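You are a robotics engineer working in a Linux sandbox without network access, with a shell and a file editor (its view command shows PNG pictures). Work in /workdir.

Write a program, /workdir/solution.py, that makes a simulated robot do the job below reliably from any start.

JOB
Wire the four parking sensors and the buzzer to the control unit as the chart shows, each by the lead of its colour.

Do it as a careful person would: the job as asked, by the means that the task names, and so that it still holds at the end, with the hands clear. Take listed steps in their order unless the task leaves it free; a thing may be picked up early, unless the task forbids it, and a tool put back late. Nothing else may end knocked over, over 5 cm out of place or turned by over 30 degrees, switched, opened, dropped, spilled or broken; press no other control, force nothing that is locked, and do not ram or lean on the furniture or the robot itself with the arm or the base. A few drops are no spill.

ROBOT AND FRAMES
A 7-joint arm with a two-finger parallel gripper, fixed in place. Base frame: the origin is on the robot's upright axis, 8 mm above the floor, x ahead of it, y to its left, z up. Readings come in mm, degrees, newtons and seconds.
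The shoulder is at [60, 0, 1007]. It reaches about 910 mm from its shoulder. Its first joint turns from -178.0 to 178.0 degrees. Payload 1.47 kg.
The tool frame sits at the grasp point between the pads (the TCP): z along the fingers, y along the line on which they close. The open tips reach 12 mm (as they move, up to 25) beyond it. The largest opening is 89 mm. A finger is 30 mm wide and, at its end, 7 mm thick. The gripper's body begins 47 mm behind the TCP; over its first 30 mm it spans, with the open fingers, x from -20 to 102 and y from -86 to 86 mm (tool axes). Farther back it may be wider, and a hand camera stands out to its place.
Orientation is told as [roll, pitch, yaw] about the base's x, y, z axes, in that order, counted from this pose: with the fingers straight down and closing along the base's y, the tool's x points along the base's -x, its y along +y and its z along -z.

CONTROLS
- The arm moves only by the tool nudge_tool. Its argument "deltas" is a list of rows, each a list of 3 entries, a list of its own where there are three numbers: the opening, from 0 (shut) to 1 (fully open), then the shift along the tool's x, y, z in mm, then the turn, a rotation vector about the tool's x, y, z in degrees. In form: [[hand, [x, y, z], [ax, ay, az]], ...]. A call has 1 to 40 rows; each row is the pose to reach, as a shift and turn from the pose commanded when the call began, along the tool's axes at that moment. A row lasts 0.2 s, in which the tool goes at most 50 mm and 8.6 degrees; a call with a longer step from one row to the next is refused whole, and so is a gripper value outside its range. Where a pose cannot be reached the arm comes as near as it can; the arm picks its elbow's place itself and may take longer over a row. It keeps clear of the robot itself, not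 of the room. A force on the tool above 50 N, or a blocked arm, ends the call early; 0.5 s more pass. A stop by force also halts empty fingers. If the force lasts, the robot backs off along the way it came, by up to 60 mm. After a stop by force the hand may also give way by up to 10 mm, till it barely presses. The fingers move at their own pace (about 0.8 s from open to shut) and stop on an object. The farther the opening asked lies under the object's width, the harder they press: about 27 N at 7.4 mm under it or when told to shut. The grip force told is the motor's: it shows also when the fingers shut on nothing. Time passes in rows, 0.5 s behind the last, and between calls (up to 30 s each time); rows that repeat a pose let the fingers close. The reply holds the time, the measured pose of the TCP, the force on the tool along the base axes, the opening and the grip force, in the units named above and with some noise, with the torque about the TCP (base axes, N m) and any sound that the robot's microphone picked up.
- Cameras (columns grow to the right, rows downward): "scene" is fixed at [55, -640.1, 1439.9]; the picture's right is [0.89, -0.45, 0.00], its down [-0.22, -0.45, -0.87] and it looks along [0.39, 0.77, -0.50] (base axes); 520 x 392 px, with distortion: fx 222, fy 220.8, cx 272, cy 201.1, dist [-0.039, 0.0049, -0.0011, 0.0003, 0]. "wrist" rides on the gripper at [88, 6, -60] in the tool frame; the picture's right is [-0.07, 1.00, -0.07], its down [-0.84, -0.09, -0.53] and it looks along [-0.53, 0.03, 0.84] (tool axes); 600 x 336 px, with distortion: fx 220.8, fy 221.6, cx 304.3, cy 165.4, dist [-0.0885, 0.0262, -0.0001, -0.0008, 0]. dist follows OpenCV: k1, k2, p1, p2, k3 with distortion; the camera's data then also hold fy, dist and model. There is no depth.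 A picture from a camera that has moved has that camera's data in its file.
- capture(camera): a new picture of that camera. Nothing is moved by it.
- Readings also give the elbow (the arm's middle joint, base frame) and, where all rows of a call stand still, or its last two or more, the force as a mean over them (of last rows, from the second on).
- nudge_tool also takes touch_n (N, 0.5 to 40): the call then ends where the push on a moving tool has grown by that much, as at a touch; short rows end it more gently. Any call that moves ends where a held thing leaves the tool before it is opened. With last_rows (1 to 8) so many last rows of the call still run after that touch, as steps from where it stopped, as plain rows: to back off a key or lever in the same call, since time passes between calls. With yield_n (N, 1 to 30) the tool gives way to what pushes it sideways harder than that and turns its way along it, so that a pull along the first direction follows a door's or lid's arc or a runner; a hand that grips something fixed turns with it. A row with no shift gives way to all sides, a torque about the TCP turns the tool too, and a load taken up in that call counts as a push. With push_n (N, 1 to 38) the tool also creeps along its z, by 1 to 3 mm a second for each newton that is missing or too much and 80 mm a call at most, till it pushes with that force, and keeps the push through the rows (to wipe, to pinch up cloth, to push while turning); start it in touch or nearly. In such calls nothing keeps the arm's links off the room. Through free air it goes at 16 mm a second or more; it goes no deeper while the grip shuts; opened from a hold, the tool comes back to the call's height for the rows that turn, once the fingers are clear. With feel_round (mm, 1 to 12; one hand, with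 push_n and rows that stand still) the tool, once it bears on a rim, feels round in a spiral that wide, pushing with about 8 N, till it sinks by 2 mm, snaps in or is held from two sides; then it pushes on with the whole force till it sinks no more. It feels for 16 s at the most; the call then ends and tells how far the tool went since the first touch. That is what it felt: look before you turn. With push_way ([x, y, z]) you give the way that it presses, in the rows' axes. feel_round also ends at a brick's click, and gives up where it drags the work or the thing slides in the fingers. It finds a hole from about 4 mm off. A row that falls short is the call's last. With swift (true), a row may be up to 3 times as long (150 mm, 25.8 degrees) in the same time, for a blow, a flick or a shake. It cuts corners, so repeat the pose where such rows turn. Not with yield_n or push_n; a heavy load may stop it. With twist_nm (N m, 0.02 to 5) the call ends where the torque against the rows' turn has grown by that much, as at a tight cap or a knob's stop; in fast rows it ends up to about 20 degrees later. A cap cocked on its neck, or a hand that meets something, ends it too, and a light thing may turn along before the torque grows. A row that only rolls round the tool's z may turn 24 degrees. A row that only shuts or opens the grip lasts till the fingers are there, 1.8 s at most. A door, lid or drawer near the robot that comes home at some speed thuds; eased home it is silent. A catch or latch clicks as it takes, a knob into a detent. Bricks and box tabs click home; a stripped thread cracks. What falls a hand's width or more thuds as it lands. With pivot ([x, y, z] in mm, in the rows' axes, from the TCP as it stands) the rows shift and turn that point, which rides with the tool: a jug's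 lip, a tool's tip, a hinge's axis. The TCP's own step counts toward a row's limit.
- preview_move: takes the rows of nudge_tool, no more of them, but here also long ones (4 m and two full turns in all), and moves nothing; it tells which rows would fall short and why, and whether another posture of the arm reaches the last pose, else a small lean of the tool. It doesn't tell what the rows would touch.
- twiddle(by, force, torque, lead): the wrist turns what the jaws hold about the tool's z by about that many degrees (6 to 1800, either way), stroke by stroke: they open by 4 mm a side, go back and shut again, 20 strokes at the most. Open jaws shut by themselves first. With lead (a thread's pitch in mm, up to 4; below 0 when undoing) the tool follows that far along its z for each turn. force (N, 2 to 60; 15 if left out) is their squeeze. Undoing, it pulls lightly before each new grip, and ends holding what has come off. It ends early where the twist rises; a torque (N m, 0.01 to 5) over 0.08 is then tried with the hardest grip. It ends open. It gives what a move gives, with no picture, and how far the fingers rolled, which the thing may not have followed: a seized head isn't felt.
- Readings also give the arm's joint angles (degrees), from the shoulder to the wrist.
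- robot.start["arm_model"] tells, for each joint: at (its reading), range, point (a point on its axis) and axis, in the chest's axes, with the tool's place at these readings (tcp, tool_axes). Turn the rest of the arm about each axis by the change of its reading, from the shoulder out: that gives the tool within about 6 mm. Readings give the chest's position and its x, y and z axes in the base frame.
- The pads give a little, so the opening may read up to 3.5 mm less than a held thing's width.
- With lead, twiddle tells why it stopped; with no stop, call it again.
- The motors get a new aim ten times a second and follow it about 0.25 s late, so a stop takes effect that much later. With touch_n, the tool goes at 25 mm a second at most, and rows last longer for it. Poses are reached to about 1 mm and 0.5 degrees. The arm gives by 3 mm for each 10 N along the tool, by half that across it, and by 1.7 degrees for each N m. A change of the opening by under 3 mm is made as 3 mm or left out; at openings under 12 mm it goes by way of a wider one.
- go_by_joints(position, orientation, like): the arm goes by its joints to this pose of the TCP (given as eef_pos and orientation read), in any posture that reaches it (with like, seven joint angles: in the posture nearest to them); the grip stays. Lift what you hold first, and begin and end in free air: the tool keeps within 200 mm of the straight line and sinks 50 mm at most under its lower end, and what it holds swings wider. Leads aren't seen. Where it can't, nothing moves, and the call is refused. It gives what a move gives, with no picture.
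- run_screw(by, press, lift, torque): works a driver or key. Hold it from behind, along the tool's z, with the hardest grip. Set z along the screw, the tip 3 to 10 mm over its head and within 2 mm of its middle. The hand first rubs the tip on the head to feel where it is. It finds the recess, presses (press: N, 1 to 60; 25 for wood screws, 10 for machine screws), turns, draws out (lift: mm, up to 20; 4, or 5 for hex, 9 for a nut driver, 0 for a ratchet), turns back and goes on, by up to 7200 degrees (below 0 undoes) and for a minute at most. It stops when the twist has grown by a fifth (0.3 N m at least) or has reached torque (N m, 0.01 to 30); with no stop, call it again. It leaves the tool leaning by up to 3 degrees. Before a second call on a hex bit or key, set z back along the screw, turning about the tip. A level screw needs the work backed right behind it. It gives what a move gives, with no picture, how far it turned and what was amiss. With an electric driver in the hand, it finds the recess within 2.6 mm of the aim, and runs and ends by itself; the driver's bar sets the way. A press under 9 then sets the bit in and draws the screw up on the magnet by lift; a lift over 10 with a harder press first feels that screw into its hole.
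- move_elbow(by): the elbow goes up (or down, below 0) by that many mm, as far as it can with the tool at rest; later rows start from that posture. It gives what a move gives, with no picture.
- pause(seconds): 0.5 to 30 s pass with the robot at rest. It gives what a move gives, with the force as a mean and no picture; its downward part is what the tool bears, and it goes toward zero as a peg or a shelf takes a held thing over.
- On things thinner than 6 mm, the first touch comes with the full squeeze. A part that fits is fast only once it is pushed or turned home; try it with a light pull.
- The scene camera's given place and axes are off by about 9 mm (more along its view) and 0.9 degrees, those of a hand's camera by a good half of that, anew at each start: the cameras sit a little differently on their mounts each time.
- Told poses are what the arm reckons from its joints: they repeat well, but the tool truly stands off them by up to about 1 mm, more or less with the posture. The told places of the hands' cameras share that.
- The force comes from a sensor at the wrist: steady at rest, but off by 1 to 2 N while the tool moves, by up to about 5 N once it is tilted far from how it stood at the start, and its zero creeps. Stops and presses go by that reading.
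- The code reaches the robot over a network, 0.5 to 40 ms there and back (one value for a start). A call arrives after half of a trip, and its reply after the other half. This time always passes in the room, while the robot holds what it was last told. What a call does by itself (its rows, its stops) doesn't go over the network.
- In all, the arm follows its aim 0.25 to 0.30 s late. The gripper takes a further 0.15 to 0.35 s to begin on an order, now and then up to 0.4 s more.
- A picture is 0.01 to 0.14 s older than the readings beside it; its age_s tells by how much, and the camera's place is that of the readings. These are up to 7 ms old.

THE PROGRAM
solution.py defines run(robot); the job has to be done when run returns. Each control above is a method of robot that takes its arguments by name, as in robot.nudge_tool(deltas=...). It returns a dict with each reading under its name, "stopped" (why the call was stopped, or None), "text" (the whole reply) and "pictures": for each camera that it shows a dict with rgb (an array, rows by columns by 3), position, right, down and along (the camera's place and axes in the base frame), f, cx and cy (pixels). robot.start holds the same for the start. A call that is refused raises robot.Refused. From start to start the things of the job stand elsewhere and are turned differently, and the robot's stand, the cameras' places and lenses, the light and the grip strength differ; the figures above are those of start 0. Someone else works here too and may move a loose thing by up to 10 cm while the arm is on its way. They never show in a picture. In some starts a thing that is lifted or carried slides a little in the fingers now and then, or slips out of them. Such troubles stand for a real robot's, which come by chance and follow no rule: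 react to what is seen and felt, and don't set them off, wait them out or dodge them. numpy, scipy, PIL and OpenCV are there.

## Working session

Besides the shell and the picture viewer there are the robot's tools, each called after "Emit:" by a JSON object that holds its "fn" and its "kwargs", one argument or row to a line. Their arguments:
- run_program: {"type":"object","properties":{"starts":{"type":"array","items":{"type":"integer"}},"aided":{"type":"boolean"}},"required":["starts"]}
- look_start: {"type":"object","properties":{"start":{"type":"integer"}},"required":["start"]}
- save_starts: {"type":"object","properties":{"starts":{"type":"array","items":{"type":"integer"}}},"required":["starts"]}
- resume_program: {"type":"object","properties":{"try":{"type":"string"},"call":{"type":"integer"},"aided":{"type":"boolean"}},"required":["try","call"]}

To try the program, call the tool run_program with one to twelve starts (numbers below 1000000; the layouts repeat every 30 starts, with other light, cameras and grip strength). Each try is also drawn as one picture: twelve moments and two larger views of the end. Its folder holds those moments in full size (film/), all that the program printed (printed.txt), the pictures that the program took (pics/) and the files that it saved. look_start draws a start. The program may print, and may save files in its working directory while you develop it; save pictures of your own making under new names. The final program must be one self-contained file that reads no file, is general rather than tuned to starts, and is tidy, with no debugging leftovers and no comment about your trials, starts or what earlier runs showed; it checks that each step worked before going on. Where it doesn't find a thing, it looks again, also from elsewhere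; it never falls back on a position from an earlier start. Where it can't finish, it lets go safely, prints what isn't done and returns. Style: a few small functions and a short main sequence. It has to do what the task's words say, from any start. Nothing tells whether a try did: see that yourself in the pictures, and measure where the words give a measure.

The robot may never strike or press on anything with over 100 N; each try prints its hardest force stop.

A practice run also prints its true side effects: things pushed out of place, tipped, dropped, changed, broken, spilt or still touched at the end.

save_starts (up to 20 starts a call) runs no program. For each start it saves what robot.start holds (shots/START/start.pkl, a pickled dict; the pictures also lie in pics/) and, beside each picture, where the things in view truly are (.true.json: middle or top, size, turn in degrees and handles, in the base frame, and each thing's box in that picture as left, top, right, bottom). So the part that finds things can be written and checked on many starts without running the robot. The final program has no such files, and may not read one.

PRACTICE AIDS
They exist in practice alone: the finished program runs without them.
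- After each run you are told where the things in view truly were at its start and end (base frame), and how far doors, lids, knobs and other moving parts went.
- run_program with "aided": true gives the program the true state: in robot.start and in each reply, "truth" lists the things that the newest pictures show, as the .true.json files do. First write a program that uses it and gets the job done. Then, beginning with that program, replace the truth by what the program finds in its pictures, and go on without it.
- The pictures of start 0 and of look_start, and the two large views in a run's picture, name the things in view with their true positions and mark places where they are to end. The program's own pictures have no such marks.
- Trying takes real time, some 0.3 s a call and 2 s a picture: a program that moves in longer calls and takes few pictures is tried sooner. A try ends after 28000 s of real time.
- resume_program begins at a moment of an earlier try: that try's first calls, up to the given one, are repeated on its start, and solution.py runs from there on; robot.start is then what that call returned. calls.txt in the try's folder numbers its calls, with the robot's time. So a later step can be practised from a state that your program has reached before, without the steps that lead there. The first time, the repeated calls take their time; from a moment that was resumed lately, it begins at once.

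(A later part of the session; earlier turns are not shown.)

View /workdir/runs/045_start407/film.png

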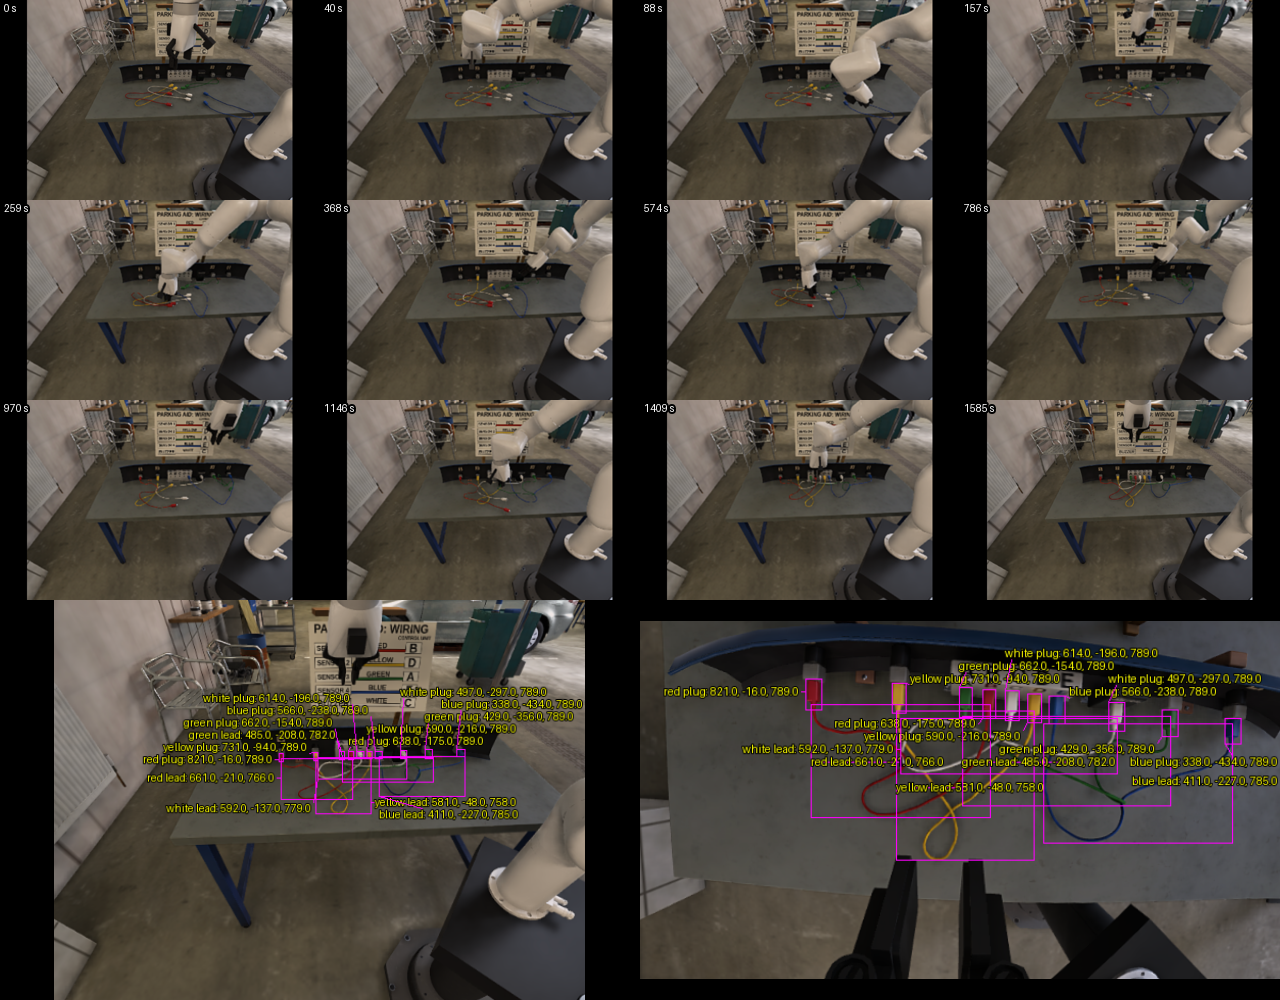

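Emit:
{"fn": "run_program", "kwargs": {
  "starts": [412,413,414,415,416,417,418,419,420,421,422,423]
}}

```text
start 412: the program ran to its end; ended at 1606 s after 874 calls; force stops 0; side effects: none; picture: runs/046_start412/film.png
truly, at the start (base frame, mm): red lead middle [623.0, 78.0, 737.0]; red plug middle [524.0, -48.0, 742.0], turned 68.0 degrees; red plug middle [561.0, -69.0, 742.0], turned -58.0 degrees; yellow lead middle [628.0, -120.0, 738.0]; yellow plug middle [493.0, -201.0, 742.0], turned -58.0 degrees; yellow plug middle [517.0, -221.0, 742.0], turned -81.0 degrees; green lead middle [296.0, -412.0, 737.0]; green plug middle [381.0, -262.0, 742.0], turned 106.0 degrees; green plug middle [406.0, -340.0, 742.0], turned -164.0 degrees; blue lead middle [261.0, -286.0, 739.0]; blue plug middle [356.0, -155.0, 743.0], turned -115.0 degrees; blue plug middle [348.0, -213.0, 742.0], turned -3.0 degrees; white lead middle [593.0, -30.0, 740.0]; white plug middle [437.0, -23.0, 742.0], turned 120.0 degrees; white plug middle [442.0, -65.0, 742.0], turned 113.0 degrees
truly, at the end (base frame, mm): red lead middle [558.0, -91.0, 756.0]; red plug middle [588.0, -225.0, 779.0], turned 17.0 degrees; red plug middle [773.0, -68.0, 779.0], turned 124.0 degrees; yellow lead middle [516.0, -109.0, 756.0]; yellow plug middle [539.0, -267.0, 779.0], turned -138.0 degrees; yellow plug middle [682.0, -146.0, 779.0], turned -147.0 degrees; green lead middle [429.0, -226.0, 753.0]; green plug middle [612.0, -205.0, 779.0], turned 158.0 degrees; green plug middle [377.0, -404.0, 779.0], turned 37.0 degrees; blue lead middle [312.0, -281.0, 751.0]; blue plug middle [514.0, -287.0, 779.0], turned 41.0 degrees; blue plug middle [285.0, -482.0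, 779.0], turned 40.0 degrees; white lead middle [477.0, -167.0, 759.0]; white plug middle [563.0, -246.0, 779.0], turned 102.0 degrees; white plug middle [445.0, -346.0, 779.0], turned 39.0 degrees

start 413: the program ran to its end; ended at 1402 s after 777 calls; force stops 0; side effects: none; picture: runs/046_start413/film.png
truly, at the start (base frame, mm): red lead middle [773.0, 173.0, 742.0]; red plug middle [644.0, 52.0, 746.0], turned -107.0 degrees; red plug middle [765.0, 19.0, 746.0], turned -56.0 degrees; yellow lead middle [755.0, 32.0, 758.0]; yellow plug middle [613.0, -27.0, 746.0], turned -115.0 degrees; yellow plug middle [661.0, -84.0, 746.0], turned 113.0 degrees; green lead middle [453.0, -255.0, 741.0]; green plug middle [544.0, -128.0, 746.0], turned -6.0 degrees; green plug middle [576.0, -154.0, 746.0], turned -86.0 degrees; blue lead middle [297.0, -92.0, 740.0]; blue plug middle [451.0, -49.0, 746.0], turned -74.0 degrees; blue plug middle [457.0, -92.0, 746.0], turned -76.0 degrees; white lead middle [608.0, 115.0, 741.0]; white plug middle [436.0, 53.0, 746.0], turned 73.0 degrees; white plug middle [503.0, 35.0, 746.0], turned 114.0 degrees
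truly, at the end (base frame, mm): red lead middle [679.0, 107.0, 754.0]; red plug middle [853.0, 106.0, 783.0], turned -133.0 degrees; red plug middle [687.0, -70.0, 784.0], turned 7.0 degrees; yellow lead middle [677.0, 54.0, 758.0]; yellow plug middle [771.0, 18.0, 783.0], turned 136.0 degrees; yellow plug middle [642.0, -117.0, 783.0], turned 48.0 degrees; green lead middle [515.0, -64.0, 753.0]; green plug middle [496.0, -272.0, 783.0], turned 46.0 degrees; green plug middle [708.0, -48.0, 783.0], turned -140.0 degrees; blue lead middle [443.0, -168.0, 760.0]; blue plug middle [620.0, -141.0, 783.0], turned -152.0 degrees; blue plug middle [413.0, -359.0, 783.0], turned 48.0 degrees; white lead middle [514.0, -33.0, 757.0]; white plug middle [558.0, -207.0, 783.0], turned 153.0 degrees; white plug middle [664.0, -94.0, 783.0], turned -145.0 degrees

start 414: the program ran to its end; ended at 1415 s after 781 calls; force stops 0; side effects: none; picture: runs/046_start414/film.png
truly, at the start (base frame, mm): red lead middle [408.0, 307.0, 753.0]; red plug middle [476.0, 166.0, 756.0], turned -142.0 degrees; red plug middle [550.0, 214.0, 756.0], turned -155.0 degrees; yellow lead middle [340.0, 441.0, 751.0]; yellow plug middle [450.0, 302.0, 756.0], turned 134.0 degrees; yellow plug middle [466.0, 403.0, 756.0], turned -18.0 degrees; green lead middle [727.0, 45.0, 751.0]; green plug middle [618.0, 116.0, 756.0], turned -10.0 degrees; green plug middle [614.0, 169.0, 756.0], turned 24.0 degrees; blue lead middle [508.0, -85.0, 750.0]; blue plug middle [481.0, 75.0, 756.0], turned -17.0 degrees; blue plug middle [539.0, 66.0, 756.0], turned -13.0 degrees; white lead middle [179.0, 328.0, 751.0]; white plug middle [332.0, 198.0, 756.0], turned -159.0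 degrees; white plug middle [278.0, 309.0, 756.0], turned -47.0 degrees
truly, at the end (base frame, mm): red lead middle [363.0, 343.0, 769.0]; red plug middle [359.0, 524.0, 793.0], turned -66.0 degrees; red plug middle [511.0, 336.0, 792.0], turned 134.0 degrees; yellow lead middle [371.0, 274.0, 764.0]; yellow plug middle [551.0, 286.0, 793.0], turned 129.0 degrees; yellow plug middle [434.0, 431.0, 793.0], turned 132.0 degrees; green lead middle [498.0, 166.0, 765.0]; green plug middle [685.0, 120.0, 793.0], turned 125.0 degrees; green plug middle [491.0, 361.0, 793.0], turned 129.0 degrees; blue lead middle [562.0, 58.0, 763.0]; blue plug middle [572.0, 261.0, 793.0], turned 128.0 degrees; blue plug middle [760.0, 27.0, 793.0], turned 46.0 degrees; white lead middle [469.0, 166.0, 774.0]; white plug middle [629.0, 190.0, 793.0], turned -47.0 degrees; white plug middle [531.0, 311.0, 793.0], turned 130.0 degrees
A step did not work: stopped in row 22: the force on the tool changed by as much as was asked; the commanded pose now lies on the row's line, as far along as the tool got

start 415: the program ran to its end; ended at 2114 s after 1211 calls; force stops 0; side effects: none; picture: runs/046_start415/film.png
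truly, at the start (base frame, mm): red lead middle [694.0, 183.0, 736.0]; red plug middle [646.0, 51.0, 741.0], turned 161.0 degrees; red plug middle [645.0, 21.0, 741.0], turned -11.0 degrees; yellow lead middle [764.0, 53.0, 736.0]; yellow plug middle [637.0, -46.0, 741.0], turned -92.0 degrees; yellow plug middle [694.0, -69.0, 741.0], turned -102.0 degrees; green lead middle [421.0, -245.0, 736.0]; green plug middle [518.0, -142.0, 741.0], turned -88.0 degrees; green plug middle [583.0, -185.0, 741.0], turned -82.0 degrees; blue lead middle [368.0, -113.0, 736.0]; blue plug middle [496.0, -59.0, 741.0], turned -145.0 degrees; blue plug middle [523.0, -75.0, 741.0], turned 174.0 degrees; white lead middle [568.0, 140.0, 736.0]; white plug middle [443.0, 37.0, 741.0], turned -43.0 degrees; white plug middle [539.0, -14.0, 741.0], turned -147.0 degrees
truly, at the end (base frame, mm): red lead middle [661.0, 101.0, 751.0]; red plug middle [684.0, -87.0, 778.0], turned 168.0 degrees; red plug middle [850.0, 91.0, 779.0], turned -134.0 degrees; yellow lead middle [600.0, 17.0, 751.0]; yellow plug middle [768.0, 3.0, 779.0], turned -148.0 degrees; yellow plug middle [641.0, -134.0, 778.0], turned -155.0 degrees; green lead middle [600.0, -104.0, 782.0]; green plug middle [706.0, -64.0, 778.0], turned 163.0 degrees; green plug middle [497.0, -290.0, 779.0], turned -133.0 degrees; blue lead middle [441.0, -180.0, 752.0]; blue plug middle [415.0, -378.0, 779.0], turned -135.0 degrees; blue plug middle [619.0, -158.0, 779.0], turned -78.0 degrees; white lead middle [538.0, -38.0, 751.0]; white plug middle [558.0, -224.0, 779.0], turned 45.0 degrees; white plug middle [663.0, -111.0, 779.0], turned 118.0 degrees
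A step did not work: the plug does not lie as it seemed
A step did not work: stopped in row 2: the force on the tool changed by as much as was asked; the commanded pose now lies on the row's line, as far along as the tool got
A step did not work: stopped in row 3: the force on the tool changed by as much as was asked; the commanded pose now lies on the row's line, as far along as the tool got
A step did not work: something is in the hand's way
A step did not work: stopped in row 3: the force on the tool changed by as much as was asked; the commanded pose now lies on the row's line, as far along as the tool got
A step did not work: stopped in row 3: the force on the tool changed by as much as was asked; the commanded pose now lies on the row's line, as far along as the tool got
A step did not work: stopped in row 4: the force on the tool changed by as much as was asked; the commanded pose now lies on the row's line, as far along as the tool got

start 416: the program ran to its end; ended at 1309 s after 727 calls; force stops 0; side effects: none; picture: runs/046_start416/film.png
truly, at the start (base frame, mm): red lead middle [577.0, 138.0, 737.0]; red plug middle [542.0, 13.0, 742.0], turned -131.0 degrees; red plug middle [598.0, -29.0, 742.0], turned 147.0 degrees; yellow lead middle [640.0, 236.0, 737.0]; yellow plug middle [608.0, 91.0, 742.0], turned -63.0 degrees; yellow plug middle [685.0, 66.0, 742.0], turned 107.0 degrees; green lead middle [663.0, -273.0, 737.0]; green plug middle [597.0, -118.0, 742.0], turned -144.0 degrees; green plug middle [672.0, -125.0, 742.0], turned -145.0 degrees; blue lead middle [469.0, -228.0, 737.0]; blue plug middle [518.0, -58.0, 742.0], turned -17.0 degrees; blue plug middle [561.0, -125.0, 742.0], turned -150.0 degrees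; white lead middle [410.0, 297.0, 737.0]; white plug middle [399.0, 150.0, 742.0], turned -52.0 degrees; white plug middle [433.0, 134.0, 742.0], turned -164.0 degrees
truly, at the end (base frame, mm): red lead middle [581.0, 164.0, 754.0]; red plug middle [678.0, 314.0, 779.0], turned 156.0 degrees; red plug middle [697.0, 73.0, 780.0], turned 92.0 degrees; yellow lead middle [566.0, 114.0, 752.0]; yellow plug middle [687.0, 195.0, 779.0], turned 100.0 degrees; yellow plug middle [702.0, 9.0, 779.0], turned 95.0 degrees; green lead middle [595.0, -59.0, 752.0]; green plug middle [719.0, -203.0, 779.0], turned -69.0 degrees; green plug middle [694.0, 104.0, 779.0], turned 91.0 degrees; blue lead middle [583.0, -185.0, 749.0]; blue plug middle [705.0, -23.0, 779.0], turned 94.0 degrees; blue plug middle [729.0, -323.0, 779.0], turned -85.0 degrees; white lead middle [570.0, -51.0, 759.0]; white plug middle [699.0, 41.0, 779.0], turned 99.0 degrees; white plug middle [712.0, -114.0, 780.0], turned -82.0 degrees
A step did not work: stopped in row 1: the held thing left the tool; the commanded pose is now the measured one

start 417: the program ran to its end; ended at 1261 s after 725 calls; force stops 0; side effects: none; picture: runs/046_start417/film.png
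truly, at the start (base frame, mm): red lead middle [597.0, 90.0, 748.0]; red plug middle [559.0, -60.0, 753.0], turned 28.0 degrees; red plug middle [599.0, -73.0, 753.0], turned 94.0 degrees; yellow lead middle [655.0, -55.0, 748.0]; yellow plug middle [586.0, -203.0, 753.0], turned -142.0 degrees; yellow plug middle [628.0, -205.0, 753.0], turned 42.0 degrees; green lead middle [397.0, -402.0, 748.0]; green plug middle [451.0, -323.0, 753.0], turned -87.0 degrees; green plug middle [493.0, -254.0, 754.0], turned 18.0 degrees; blue lead middle [350.0, -302.0, 749.0]; blue plug middle [405.0, -195.0, 753.0], turned -73.0 degrees; blue plug middle [498.0, -187.0, 753.0], turned -39.0 degrees; white lead middle [522.0, -90.0, 749.0]; white plug middle [372.0, -135.0, 753.0], turned -154.0 degrees; white plug middle [387.0, -174.0, 753.0], turned -153.0 degrees
truly, at the end (base frame, mm): red lead middle [601.0, -63.0, 765.0]; red plug middle [651.0, -204.0, 790.0], turned 140.0 degrees; red plug middle [803.0, -15.0, 791.0], turned -129.0 degrees; yellow lead middle [568.0, -97.0, 762.0]; yellow plug middle [728.0, -109.0, 791.0], turned 180.0 degrees; yellow plug middle [611.0, -254.0, 791.0], turned 52.0 degrees; green lead middle [504.0, -245.0, 772.0]; green plug middle [478.0, -420.0, 791.0], turned 58.0 degrees; green plug middle [671.0, -179.0, 791.0], turned -117.0 degrees; blue lead middle [443.0, -320.0, 768.0]; blue plug middle [403.0, -514.0, 790.0], turned -24.0 degrees; blue plug middle [591.0, -279.0, 791.0], turned 51.0 degrees; white lead middle [545.0, -159.0, 767.0]; white plug middle [534.0, -350.0, 790.0], turned 60.0 degrees; white plug middle [631.0, -229.0, 791.0], turned 74.0 degrees

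start 418: the program ran to its end; ended at 1260 s after 688 calls; force stops 0; side effects: none; picture: runs/046_start418/film.png
truly, at the start (base frame, mm): red lead middle [691.0, 7.0, 755.0]; red plug middle [560.0, -36.0, 757.0], turned -149.0 degrees; red plug middle [542.0, -77.0, 756.0], turned -79.0 degrees; yellow lead middle [674.0, 4.0, 753.0]; yellow plug middle [577.0, -151.0, 756.0], turned -113.0 degrees; yellow plug middle [694.0, -140.0, 756.0], turned 175.0 degrees; green lead middle [349.0, -246.0, 752.0]; green plug middle [458.0, -130.0, 756.0], turned -51.0 degrees; green plug middle [487.0, -163.0, 756.0], turned 95.0 degrees; blue lead middle [363.0, -263.0, 753.0]; blue plug middle [514.0, -216.0, 756.0], turned -168.0 degrees; blue plug middle [524.0, -254.0, 756.0], turned -76.0 degrees; white lead middle [555.0, 64.0, 751.0]; white plug middle [477.0, -16.0, 756.0], turned -161.0 degrees; white plug middle [443.0, -76.0, 756.0], turned 103.0 degrees
truly, at the end (base frame, mm): red lead middle [650.0, -21.0, 768.0]; red plug middle [806.0, -30.0, 794.0], turned -136.0 degrees; red plug middle [630.0, -198.0, 794.0], turned -106.0 degrees; yellow lead middle [578.0, -53.0, 762.0]; yellow plug middle [584.0, -242.0, 794.0], turned 40.0 degrees; yellow plug middle [719.0, -113.0, 794.0], turned -160.0 degrees; green lead middle [466.0, -209.0, 770.0]; green plug middle [653.0, -176.0, 794.0], turned -165.0 degrees; green plug middle [430.0, -389.0, 794.0], turned 45.0 degrees; blue lead middle [391.0, -272.0, 768.0]; blue plug middle [343.0, -472.0, 794.0], turned 43.0 degrees; blue plug middle [560.0, -264.0, 794.0], turned -138.0 degrees; white lead middle [450.0, -169.0, 772.0]; white plug middle [607.0, -220.0, 794.0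], turned -143.0 degrees; white plug middle [495.0, -327.0, 794.0], turned 43.0 degrees

start 419: the program ran to its end; ended at 1326 s after 750 calls; force stops 0; side effects: none; picture: runs/046_start419/film.png
truly, at the start (base frame, mm): red lead middle [339.0, 500.0, 746.0]; red plug middle [273.0, 374.0, 751.0], turned -145.0 degrees; red plug middle [344.0, 341.0, 751.0], turned -99.0 degrees; yellow lead middle [330.0, 382.0, 745.0]; yellow plug middle [378.0, 230.0, 750.0], turned 43.0 degrees; yellow plug middle [416.0, 248.0, 750.0], turned 85.0 degrees; green lead middle [421.0, -16.0, 745.0]; green plug middle [418.0, 162.0, 750.0], turned 52.0 degrees; green plug middle [448.0, 112.0, 750.0], turned -140.0 degrees; blue lead middle [332.0, 20.0, 745.0]; blue plug middle [318.0, 199.0, 750.0], turned 120.0 degrees; blue plug middle [358.0, 144.0, 750.0], turned -140.0 degrees; white lead middle [188.0, 393.0, 744.0]; white plug middle [264.0, 252.0, 750.0], turned -152.0 degrees; white plug middle [298.0, 277.0, 750.0], turned -147.0 degrees
truly, at the end (base frame, mm): red lead middle [331.0, 408.0, 760.0]; red plug middle [483.0, 313.0, 788.0], turned -105.0 degrees; red plug middle [459.0, 554.0, 788.0], turned 131.0 degrees; yellow lead middle [337.0, 319.0, 759.0]; yellow plug middle [489.0, 249.0, 788.0], turned 126.0 degrees; yellow plug middle [471.0, 435.0, 788.0], turned -166.0 degrees; green lead middle [378.0, 179.0, 768.0]; green plug middle [480.0, 345.0, 788.0], turned -97.0 degrees; green plug middle [509.0, 37.0, 788.0], turned 97.0 degrees; blue lead middle [394.0, 64.0, 763.0]; blue plug middle [492.0, 217.0, 788.0], turned 132.0 degrees; blue plug middle [521.0, -82.0, 788.0], turned 96.0 degrees; white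 lead middle [358.0, 245.0, 763.0]; white plug middle [501.0, 127.0, 788.0], turned 96.0 degrees; white plug middle [486.0, 281.0, 788.0], turned -90.0 degrees

start 420: the program ran to its end; ended at 1226 s after 689 calls; force stops 0; side effects: none; picture: runs/046_start420/film.png
truly, at the start (base frame, mm): red lead middle [485.0, 432.0, 734.0]; red plug middle [530.0, 276.0, 739.0], turned 125.0 degrees; red plug middle [566.0, 298.0, 739.0], turned 156.0 degrees; yellow lead middle [606.0, 330.0, 734.0]; yellow plug middle [540.0, 181.0, 739.0], turned 67.0 degrees; yellow plug middle [582.0, 182.0, 739.0], turned 131.0 degrees; green lead middle [584.0, -155.0, 734.0]; green plug middle [547.0, 18.0, 739.0], turned -90.0 degrees; green plug middle [595.0, -31.0, 739.0], turned -135.0 degrees; blue lead middle [465.0, -96.0, 734.0]; blue plug middle [435.0, 34.0, 739.0], turned -39.0 degrees; blue plug middle [479.0, 76.0, 739.0], turned -60.0 degrees; white lead middle [533.0, 273.0, 737.0]; white plug middle [427.0, 160.0, 739.0], turned -149.0 degrees; white plug middle [458.0, 132.0, 739.0], turned 52.0 degrees
truly, at the end (base frame, mm): red lead middle [548.0, 313.0, 748.0]; red plug middle [664.0, 205.0, 777.0], turned -115.0 degrees; red plug middle [691.0, 446.0, 777.0], turned -96.0 degrees; yellow lead middle [599.0, 298.0, 750.0]; yellow plug middle [656.0, 142.0, 776.0], turned 105.0 degrees; yellow plug middle [677.0, 327.0, 777.0], turned 49.0 degrees; green lead middle [539.0, 73.0, 754.0]; green plug middle [667.0, 237.0, 777.0], turned -101.0 degrees; green plug middle [633.0, -70.0, 777.0], turned 84.0 degrees; blue lead middle [506.0, -23.0, 748.0]; blue plug middle [619.0, -189.0, 776.0], turned 77.0 degrees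; blue plug middle [653.0, 110.0, 777.0], turned -97.0 degrees; white lead middle [561.0, 195.0, 749.0]; white plug middle [643.0, 20.0, 777.0], turned 85.0 degrees; white plug middle [660.0, 174.0, 777.0], turned 137.0 degrees

start 421: the program ran to its end; ended at 1361 s after 744 calls; force stops 0; side effects: none; picture: runs/046_start421/film.png
truly, at the start (base frame, mm): red lead middle [541.0, -366.0, 733.0]; red plug middle [389.0, -431.0, 738.0], turned 111.0 degrees; red plug middle [454.0, -499.0, 738.0], turned -108.0 degrees; yellow lead middle [453.0, -588.0, 735.0]; yellow plug middle [329.0, -551.0, 739.0], turned 124.0 degrees; yellow plug middle [295.0, -592.0, 738.0], turned -146.0 degrees; green lead middle [25.0, -504.0, 737.0]; green plug middle [179.0, -533.0, 738.0], turned -121.0 degrees; green plug middle [151.0, -602.0, 738.0], turned -140.0 degrees; blue lead middle [56.0, -482.0, 736.0]; blue plug middle [205.0, -425.0, 738.0], turned 133.0 degrees; blue plug middle [216.0, -465.0, 738.0], turned 137.0 degrees; white lead middle [460.0, -338.0, 735.0]; white plug middle [336.0, -405.0, 739.0], turned 174.0 degrees; white plug middle [294.0, -352.0, 738.0], turned 119.0 degrees
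truly, at the end (base frame, mm): red lead middle [463.0, -471.0, 748.0]; red plug middle [331.0, -611.0, 775.0], turned 110.0 degrees; red plug middle [573.0, -617.0, 775.0], turned 178.0 degrees; yellow lead middle [361.0, -476.0, 745.0]; yellow plug middle [453.0, -614.0, 776.0], turned 178.0 degrees; yellow plug middle [267.0, -609.0, 776.0], turned 39.0 degrees; green lead middle [187.0, -537.0, 754.0]; green plug middle [54.0, -604.0, 775.0], turned -9.0 degrees; green plug middle [363.0, -612.0, 776.0], turned -1.0 degrees; blue lead middle [129.0, -549.0, 764.0]; blue plug middle [235.0, -608.0, 776.0], turned -131.0 degrees; blue plug middle [-66.0, -601.0, 776.0], turned -2.0 degrees; white lead middle [227.0, -468.0, 747.0]; white plug middle [299.0, -610.0, 776.0], turned 100.0 degrees; white plug middle [144.0, -606.0, 776.0], turned 2.0 degrees

start 422: the program ran to its end; ended at 1203 s after 674 calls; force stops 0; side effects: none; picture: runs/046_start422/film.png
truly, at the start (base frame, mm): red lead middle [225.0, 604.0, 754.0]; red plug middle [294.0, 462.0, 757.0], turned 22.0 degrees; red plug middle [331.0, 481.0, 757.0], turned 79.0 degrees; yellow lead middle [274.0, 637.0, 752.0]; yellow plug middle [370.0, 510.0, 757.0], turned 49.0 degrees; yellow plug middle [400.0, 539.0, 757.0], turned 35.0 degrees; green lead middle [553.0, 259.0, 752.0]; green plug middle [459.0, 381.0, 757.0], turned -86.0 degrees; green plug middle [505.0, 418.0, 757.0], turned 119.0 degrees; blue lead middle [465.0, 230.0, 752.0]; blue plug middle [343.0, 324.0, 757.0], turned -74.0 degrees; blue plug middle [379.0, 368.0, 757.0], turned 25.0 degrees; white lead middle [199.0, 578.0, 753.0]; white plug middle [217.0, 424.0, 757.0], turned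 -154.0 degrees; white plug middle [261.0, 426.0, 757.0], turned -165.0 degrees
truly, at the end (base frame, mm): red lead middle [250.0, 545.0, 763.0]; red plug middle [427.0, 533.0, 793.0], turned 143.0 degrees; red plug middle [275.0, 722.0, 794.0], turned -56.0 degrees; yellow lead middle [298.0, 533.0, 765.0]; yellow plug middle [350.0, 629.0, 794.0], turned -158.0 degrees; yellow plug middle [467.0, 483.0, 794.0], turned 134.0 degrees; green lead middle [400.0, 363.0, 764.0]; green plug middle [601.0, 317.0, 794.0], turned 124.0 degrees; green plug middle [407.0, 558.0, 794.0], turned -68.0 degrees; blue lead middle [474.0, 259.0, 767.0]; blue plug middle [488.0, 458.0, 794.0], turned 129.0 degrees; blue plug middle [676.0, 224.0, 794.0], turned -63.0 degrees; white lead middle [370.0, 361.0, 768.0]; white plug middle [544.0, 387.0, 794.0], turned 131.0 degrees; white plug middle [448.0, 508.0, 794.0], turned 135.0 degrees

start 423: the program ran to its end; ended at 1668 s after 897 calls; force stops 0; side effects: none; picture: runs/046_start423/film.png
truly, at the start (base frame, mm): red lead middle [584.0, 60.0, 736.0]; red plug middle [528.0, -112.0, 739.0], turned 92.0 degrees; red plug middle [581.0, -68.0, 741.0], turned -122.0 degrees; yellow lead middle [619.0, 106.0, 735.0]; yellow plug middle [611.0, -46.0, 739.0], turned -91.0 degrees; yellow plug middle [682.0, -49.0, 739.0], turned 134.0 degrees; green lead middle [644.0, -329.0, 735.0]; green plug middle [627.0, -171.0, 739.0], turned -102.0 degrees; green plug middle [669.0, -170.0, 739.0], turned -164.0 degrees; blue lead middle [570.0, -289.0, 736.0]; blue plug middle [483.0, -137.0, 739.0], turned 34.0 degrees; blue plug middle [531.0, -158.0, 739.0], turned 30.0 degrees; white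 lead middle [457.0, -9.0, 734.0]; white plug middle [400.0, -179.0, 739.0], turned 62.0 degrees; white plug middle [454.0, -145.0, 739.0], turned -77.0 degrees
truly, at the end (base frame, mm): red lead middle [567.0, 90.0, 748.0]; red plug middle [697.0, -39.0, 777.0], turned 84.0 degrees; red plug middle [722.0, 203.0, 776.0], turned -150.0 degrees; yellow lead middle [575.0, 11.0, 748.0]; yellow plug middle [710.0, 84.0, 777.0], turned -97.0 degrees; yellow plug middle [690.0, -102.0, 776.0], turned 90.0 degrees; green lead middle [628.0, -195.0, 754.0]; green plug middle [668.0, -314.0, 777.0], turned 81.0 degrees; green plug middle [700.0, -6.0, 776.0], turned -95.0 degrees; blue lead middle [607.0, -294.0, 748.0]; blue plug middle [687.0, -134.0, 776.0], turned 77.0 degrees; blue plug middle [655.0, -433.0, 777.0], turned -100.0 degrees; white lead middle [570.0, -130.0, 751.0]; white plug middle [694.0, -71.0, 776.0], turned -93.0 degrees; white plug middle [677.0, -225.0, 777.0], turned -96.0 degrees
```

```bash
cd /workdir && cmp solution.py dev/final_v4.py && echo same && wc -l solution.py && cat dev/ver.py
```

```text
same
1251 solution.py
import sys,pickle,numpy as np
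from sol import Pose,SOCKET_Y
from collections import defaultdict
F=defaultdict(list)
for r in pickle.load(open('cal2.pkl','rb')):
    if r['s']!=324: F[r['s']%30].append([*r['frame'][0][:2],r['zt'],r['frame'][1]])
F[26].append([713.3,41.8,734.2,4.6])
want=['sensor 1','B','sensor 2','D','A','sensor 3','E','sensor 4','C','buzzer']
for l in sys.stdin:
    v=list(map(float,l.replace(',',' ').split())); s=int(v[0]); P=np.reshape(v[1:],(10,3)); f=np.mean(F[s%30],0)
    Q=Pose(f[:3],f[3]).local(P).reshape(5,2,3); Q=np.vstack([q[np.argsort(-q[:,1])] for q in Q])
    dy=Q[:,1]-[SOCKET_Y[n] for n in want]; res=Q[:,0]-np.polyval(np.polyfit(Q[:,1],Q[:,0],1),Q[:,1])
    print(s,'x %.1f worst %.1f'%(Q[:,0].mean(),res.min()),'dy %.1f'%abs(dy).max(),'z %.0f..%.0f'%(Q[:,2].min(),Q[:,2].max()))
```

Emit:
{"fn": "run_program", "kwargs": {
  "starts": [424,425,426,427,428,429]
}}

```text
start 424: the program ran to its end; ended at 1252 s after 696 calls; force stops 0; side effects: none; picture: runs/047_start424/film.png
truly, at the start (base frame, mm): red lead middle [297.0, 443.0, 745.0]; red plug middle [414.0, 337.0, 749.0], turned -110.0 degrees; red plug middle [440.0, 370.0, 749.0], turned -157.0 degrees; yellow lead middle [283.0, 491.0, 747.0]; yellow plug middle [410.0, 432.0, 750.0], turned 23.0 degrees; yellow plug middle [447.0, 477.0, 749.0], turned 56.0 degrees; green lead middle [694.0, 282.0, 744.0]; green plug middle [564.0, 323.0, 749.0], turned 25.0 degrees; green plug middle [543.0, 352.0, 749.0], turned -49.0 degrees; blue lead middle [635.0, 132.0, 745.0]; blue plug middle [568.0, 229.0, 750.0], turned -146.0 degrees; blue plug middle [553.0, 264.0, 749.0], turned -7.0 degrees; white lead middle [188.0, 490.0, 745.0]; white plug middle [267.0, 350.0, 749.0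], turned 102.0 degrees; white plug middle [279.0, 362.0, 749.0], turned -46.0 degrees
truly, at the end (base frame, mm): red lead middle [337.0, 450.0, 762.0]; red plug middle [476.0, 495.0, 786.0], turned 146.0 degrees; red plug middle [286.0, 645.0, 787.0], turned -162.0 degrees; yellow lead middle [368.0, 512.0, 756.0]; yellow plug middle [380.0, 571.0, 787.0], turned 149.0 degrees; yellow plug middle [526.0, 456.0, 787.0], turned 142.0 degrees; green lead middle [501.0, 333.0, 756.0]; green plug middle [693.0, 324.0, 787.0], turned 52.0 degrees; green plug middle [451.0, 515.0, 786.0], turned 138.0 degrees; blue lead middle [602.0, 250.0, 758.0]; blue plug middle [788.0, 250.0, 787.0], turned -38.0 degrees; blue plug middle [552.0, 436.0, 787.0], turned 140.0 degrees; white lead middle [439.0, 403.0, 771.0]; white plug middle [623.0, 380.0, 787.0], turned -38.0 degrees; white plug middle [501.0, 475.0, 787.0], turned 142.0 degrees

start 425: the program ran to its end; ended at 1586 s after 865 calls; force stops 0; side effects: none; picture: runs/047_start425/film.png
truly, at the start (base frame, mm): red lead middle [410.0, 619.0, 747.0]; red plug middle [398.0, 472.0, 751.0], turned -114.0 degrees; red plug middle [428.0, 460.0, 751.0], turned 112.0 degrees; yellow lead middle [512.0, 488.0, 746.0]; yellow plug middle [550.0, 319.0, 751.0], turned -157.0 degrees; yellow plug middle [549.0, 358.0, 751.0], turned -8.0 degrees; green lead middle [573.0, 123.0, 746.0]; green plug middle [498.0, 251.0, 751.0], turned -98.0 degrees; green plug middle [551.0, 283.0, 751.0], turned 47.0 degrees; blue lead middle [362.0, 189.0, 746.0]; blue plug middle [310.0, 364.0, 751.0], turned 143.0 degrees; blue plug middle [412.0, 321.0, 751.0], turned -121.0 degrees; white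 lead middle [359.0, 502.0, 746.0]; white plug middle [365.0, 365.0, 751.0], turned -96.0 degrees; white plug middle [456.0, 363.0, 751.0], turned 22.0 degrees
truly, at the end (base frame, mm): red lead middle [417.0, 521.0, 759.0]; red plug middle [565.0, 411.0, 788.0], turned 164.0 degrees; red plug middle [554.0, 654.0, 788.0], turned -88.0 degrees; yellow lead middle [420.0, 418.0, 758.0]; yellow plug middle [568.0, 347.0, 788.0], turned -91.0 degrees; yellow plug middle [560.0, 534.0, 788.0], turned -88.0 degrees; green lead middle [467.0, 293.0, 765.0]; green plug middle [577.0, 135.0, 788.0], turned 91.0 degrees; green plug middle [564.0, 444.0, 788.0], turned -93.0 degrees; blue lead middle [469.0, 180.0, 766.0]; blue plug middle [569.0, 316.0, 788.0], turned -115.0 degrees; blue plug middle [583.0, 15.0, 788.0], turned 92.0 degrees; white lead middle [443.0, 351.0, 762.0]; white plug middle [573.0, 225.0, 788.0], turned -15.0 degrees; white plug middle [566.0, 380.0, 788.0], turned -1.0 degrees
A step did not work: the fingers did not get it

start 426: the program ran to its end; ended at 1269 s after 719 calls; force stops 0; side effects: none; picture: runs/047_start426/film.png
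truly, at the start (base frame, mm): red lead middle [688.0, 92.0, 740.0]; red plug middle [570.0, 10.0, 745.0], turned -171.0 degrees; red plug middle [597.0, -51.0, 745.0], turned -116.0 degrees; yellow lead middle [639.0, -127.0, 740.0]; yellow plug middle [470.0, -191.0, 745.0], turned -3.0 degrees; yellow plug middle [528.0, -181.0, 745.0], turned -95.0 degrees; green lead middle [399.0, -374.0, 740.0]; green plug middle [524.0, -260.0, 745.0], turned 20.0 degrees; green plug middle [533.0, -307.0, 745.0], turned -164.0 degrees; blue lead middle [280.0, -386.0, 740.0]; blue plug middle [355.0, -258.0, 745.0], turned -61.0 degrees; blue plug middle [390.0, -261.0, 745.0], turned -46.0 degrees; white lead middle [469.0, -9.0, 740.0]; white plug middle [375.0, -102.0, 745.0], turned -152.0 degrees; white plug middle [431.0, -174.0, 745.0], turned -97.0 degrees
truly, at the end (base frame, mm): red lead middle [607.0, -8.0, 752.0]; red plug middle [639.0, -191.0, 782.0], turned 131.0 degrees; red plug middle [796.0, -6.0, 782.0], turned -133.0 degrees; yellow lead middle [658.0, -94.0, 756.0]; yellow plug middle [597.0, -240.0, 783.0], turned -41.0 degrees; yellow plug middle [718.0, -98.0, 783.0], turned -133.0 degrees; green lead middle [493.0, -215.0, 759.0]; green plug middle [459.0, -401.0, 783.0], turned 44.0 degrees; green plug middle [659.0, -167.0, 783.0], turned 175.0 degrees; blue lead middle [391.0, -301.0, 756.0]; blue plug middle [381.0, -493.0, 783.0], turned 83.0 degrees; blue plug middle [576.0, -264.0, 783.0], turned 50.0 degrees; white lead middle [461.0, -168.0, 754.0]; white plug middle [517.0, -333.0, 783.0], turned 42.0 degrees; white plug middle [618.0, -215.0, 783.0], turned 52.0 degrees

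start 427: the program ran to its end; ended at 1131 s after 632 calls; force stops 0; side effects: none; picture: runs/047_start427/film.png
truly, at the start (base frame, mm): red lead middle [348.0, 482.0, 739.0]; red plug middle [338.0, 330.0, 744.0], turned -138.0 degrees; red plug middle [389.0, 323.0, 744.0], turned -65.0 degrees; yellow lead middle [442.0, 440.0, 756.0]; yellow plug middle [452.0, 285.0, 744.0], turned 150.0 degrees; yellow plug middle [492.0, 297.0, 744.0], turned 97.0 degrees; green lead middle [691.0, 95.0, 739.0]; green plug middle [545.0, 142.0, 744.0], turned -45.0 degrees; green plug middle [551.0, 185.0, 744.0], turned 147.0 degrees; blue lead middle [467.0, 6.0, 739.0]; blue plug middle [402.0, 154.0, 744.0], turned -178.0 degrees; blue plug middle [443.0, 161.0, 744.0], turned -39.0 degrees; white lead middle [240.0, 337.0, 739.0]; white plug middle [307.0, 213.0, 744.0], turned -103.0 degrees; white plug middle [347.0, 204.0, 744.0], turned 160.0 degrees
truly, at the end (base frame, mm): red lead middle [325.0, 420.0, 761.0]; red plug middle [503.0, 371.0, 781.0], turned -51.0 degrees; red plug middle [350.0, 560.0, 781.0], turned 66.0 degrees; yellow lead middle [369.0, 345.0, 768.0]; yellow plug middle [543.0, 321.0, 781.0], turned -51.0 degrees; yellow plug middle [426.0, 467.0, 781.0], turned 129.0 degrees; green lead middle [492.0, 202.0, 755.0]; green plug middle [676.0, 155.0, 781.0], turned 96.0 degrees; green plug middle [483.0, 396.0, 781.0], turned 129.0 degrees; blue lead middle [554.0, 93.0, 751.0]; blue plug middle [563.0, 296.0, 781.0], turned 125.0 degrees; blue plug middle [751.0, 62.0, 781.0], turned -9.0 degrees; white lead middle [451.0, 203.0, 754.0]; white plug middle [522.0, 346.0, 781.0], turned 128.0 degrees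; white plug middle [620.0, 225.0, 782.0], turned 23.0 degrees

start 428: the program ran to its end; ended at 1230 s after 700 calls; force stops 0; side effects: none; picture: runs/047_start428/film.png
truly, at the start (base frame, mm): red lead middle [508.0, 562.0, 744.0]; red plug middle [406.0, 426.0, 749.0], turned 166.0 degrees; red plug middle [522.0, 400.0, 749.0], turned -33.0 degrees; yellow lead middle [576.0, 478.0, 745.0]; yellow plug middle [548.0, 329.0, 749.0], turned -106.0 degrees; yellow plug middle [575.0, 315.0, 749.0], turned 118.0 degrees; green lead middle [528.0, 107.0, 744.0]; green plug middle [508.0, 273.0, 749.0], turned 133.0 degrees; green plug middle [549.0, 251.0, 749.0], turned -141.0 degrees; blue lead middle [446.0, 58.0, 744.0]; blue plug middle [434.0, 179.0, 749.0], turned -87.0 degrees; blue plug middle [473.0, 242.0, 749.0], turned 72.0 degrees; white lead middle [316.0, 394.0, 726.0]; white plug middle [331.0, 237.0, 749.0], turned -161.0 degrees; white plug middle [371.0, 251.0, 749.0], turned -159.0 degrees
truly, at the end (base frame, mm): red lead middle [487.0, 450.0, 759.0]; red plug middle [617.0, 311.0, 787.0], turned 27.0 degrees; red plug middle [645.0, 552.0, 786.0], turned -97.0 degrees; yellow lead middle [485.0, 356.0, 756.0]; yellow plug middle [631.0, 433.0, 786.0], turned -98.0 degrees; yellow plug middle [610.0, 248.0, 786.0], turned 94.0 degrees; green lead middle [501.0, 212.0, 765.0]; green plug middle [621.0, 343.0, 787.0], turned -162.0 degrees; green plug middle [585.0, 36.0, 786.0], turned 82.0 degrees; blue lead middle [461.0, 95.0, 757.0]; blue plug middle [571.0, -83.0, 786.0], turned 83.0 degrees; blue plug middle [606.0, 216.0, 786.0], turned -176.0 degrees; white lead middle [464.0, 224.0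, 774.0]; white plug middle [614.0, 280.0, 786.0], turned -96.0 degrees; white plug middle [596.0, 126.0, 786.0], turned 84.0 degrees
A step did not work: the fingers did not get it

start 429: the program ran to its end; ended at 1295 s after 713 calls; force stops 0; side effects: none; picture: runs/047_start429/film.png
truly, at the start (base frame, mm): red lead middle [656.0, -57.0, 752.0]; red plug middle [511.0, -131.0, 757.0], turned -141.0 degrees; red plug middle [547.0, -146.0, 757.0], turned -107.0 degrees; yellow lead middle [696.0, -119.0, 752.0]; yellow plug middle [575.0, -199.0, 757.0], turned -88.0 degrees; yellow plug middle [587.0, -239.0, 757.0], turned -64.0 degrees; green lead middle [448.0, -400.0, 769.0]; green plug middle [514.0, -251.0, 757.0], turned 108.0 degrees; green plug middle [523.0, -293.0, 757.0], turned 137.0 degrees; blue lead middle [404.0, -362.0, 752.0]; blue plug middle [430.0, -205.0, 757.0], turned 157.0 degrees; blue plug middle [471.0, -217.0, 757.0], turned 19.0 degrees; white lead middle [538.0, -21.0, 752.0]; white plug middle [390.0, -144.0, 757.0], turned 79.0 degrees; white plug middle [476.0, -73.0, 757.0], turned 113.0 degrees
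truly, at the end (base frame, mm): red lead middle [714.0, -70.0, 764.0]; red plug middle [638.0, -224.0, 795.0], turned 75.0 degrees; red plug middle [796.0, -41.0, 795.0], turned -128.0 degrees; yellow lead middle [558.0, -108.0, 765.0]; yellow plug middle [718.0, -132.0, 795.0], turned 52.0 degrees; yellow plug middle [596.0, -273.0, 794.0], turned 64.0 degrees; green lead middle [532.0, -262.0, 774.0]; green plug middle [457.0, -434.0, 795.0], turned 50.0 degrees; green plug middle [659.0, -200.0, 795.0], turned 49.0 degrees; blue lead middle [436.0, -392.0, 777.0]; blue plug middle [575.0, -297.0, 795.0], turned -130.0 degrees; blue plug middle [379.0, -525.0, 795.0], turned 75.0 degrees; white lead middle [456.0, -203.0, 767.0]; white plug middle [516.0, -366.0, 795.0], turned 47.0 degrees; white plug middle [617.0, -249.0, 795.0], turned 49.0 degrees
```

```bash
cd /workdir/dev && python ver.py <<'E'
424 476 495 786 286 645 787 380 571 787 526 456 787 693 324 787 451 515 786 788 250 787 552 436 787 623 380 787 501 475 787
425 565 411 788 554 654 788 568 347 788 560 534 788 577 135 788 564 444 788 569 316 788 583 15 788 573 225 788 566 380 788
426 639 -191 782 796 -6 782 597 -240 783 718 -98 783 459 -401 783 659 -167 783 381 -493 783 576 -264 783 517 -333 783 618 -215 783
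427 503 371 781 350 560 781 543 321 781 426 467 781 676 155 781 483 396 781 563 296 781 751 62 781 522 346 781 620 225 782
428 617 311 787 645 552 786 631 433 786 610 248 786 621 343 787 585 36 786 571 -83 786 606 216 786 614 280 786 596 126 786
429 638 -224 795 796 -41 795 718 -132 795 596 -273 794 457 -434 795 659 -200 795 575 -297 795 379 -525 795 516 -366 795 617 -249 795
E
cd ..; for s in 424 425 426 427 428 429; do echo "== $s"; cat runs/047_start$s/printed.txt; done; ls runs/046_start412; cmp solution.py dev/final_v4.py && echo same; for d in runs/045_* runs/046_*; do echo "== $d"; cat $d/printed.txt; done
```

```text
424 x -12.7 worst -0.5 dy 1.1 z 44..45
425 x -13.5 worst -0.4 dy 0.6 z 45..45
426 x -13.6 worst -0.3 dy 0.7 z 44..45
427 x -13.5 worst -0.6 dy 1.1 z 45..46
428 x -13.7 worst -0.3 dy 1.0 z 45..46
429 x -13.4 worst -0.3 dy 0.7 z 44..45
== 424
== 425
A step did not work: the fingers did not get it
== 426
== 427
== 428
A step did not work: the fingers did not get it
== 429
calls.txt
film
film.png
pics
printed.txt
solution.py
same
== runs/045_start400
A step did not work: the fingers did not get it
A step did not work: stopped in row 22: the held thing left the tool; the commanded pose is now the measured one
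A step did not work: stopped in row 4: the force on the tool changed by as much as was asked; the commanded pose now lies on the row's line, as far along as the tool got
A step did not work: stopped in row 3: the force on the tool changed by as much as was asked; the commanded pose now lies on the row's line, as far along as the tool got
== runs/045_start401
== runs/045_start402
A step did not work: the arm falls short of a pose
A step did not work: the fingers did not get it
A step did not work: something is in the hand's way
== runs/045_start403
A step did not work: stopped in row 1: the held thing left the tool; the commanded pose is now the measured one
A step did not work: the fingers did not get it
== runs/045_start404
== runs/045_start405
A step did not work: stopped in row 3: the force on the tool changed by as much as was asked; the commanded pose now lies on the row's line, as far along as the tool got
A step did not work: stopped in row 3: the force on the tool changed by as much as was asked; the commanded pose now lies on the row's line, as far along as the tool got
A step did not work: stopped in row 3: the force on the tool changed by as much as was asked; the commanded pose now lies on the row's line, as far along as the tool got
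A step did not work: something is in the hand's way
A step did not work: something is in the hand's way
== runs/045_start406
A step did not work: stopped in row 24: the force on the tool changed by as much as was asked; the commanded pose now lies on the row's line, as far along as the tool got
== runs/045_start407
== runs/045_start408
== runs/045_start409
== runs/045_start410
A step did not work: something is in the hand's way
== runs/045_start411
== runs/046_start412
== runs/046_start413
== runs/046_start414
A step did not work: stopped in row 22: the force on the tool changed by as much as was asked; the commanded pose now lies on the row's line, as far along as the tool got
== runs/046_start415
A step did not work: the plug does not lie as it seemed
A step did not work: stopped in row 2: the force on the tool changed by as much as was asked; the commanded pose now lies on the row's line, as far along as the tool got
A step did not work: stopped in row 3: the force on the tool changed by as much as was asked; the commanded pose now lies on the row's line, as far along as the tool got
A step did not work: something is in the hand's way
A step did not work: stopped in row 3: the force on the tool changed by as much as was asked; the commanded pose now lies on the row's line, as far along as the tool got
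A step did not work: stopped in row 3: the force on the tool changed by as much as was asked; the commanded pose now lies on the row's line, as far along as the tool got
A step did not work: stopped in row 4: the force on the tool changed by as much as was asked; the commanded pose now lies on the row's line, as far along as the tool got
== runs/046_start416
A step did not work: stopped in row 1: the held thing left the tool; the commanded pose is now the measured one
== runs/046_start417
== runs/046_start418
== runs/046_start419
== runs/046_start420
== runs/046_start421
== runs/046_start422
== runs/046_start423
```

View /workdir/runs/047_start428/film.png

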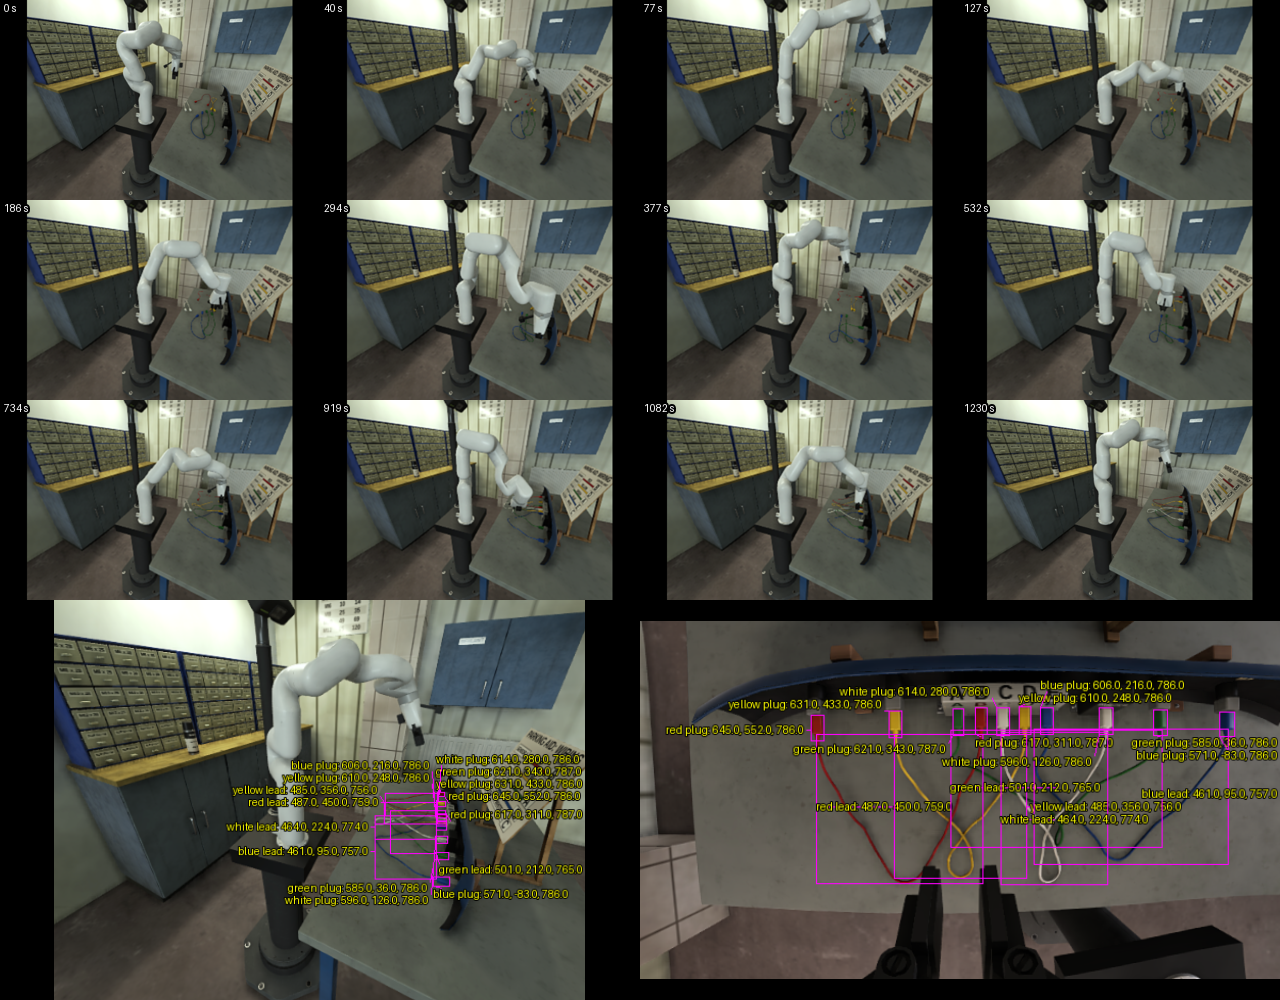

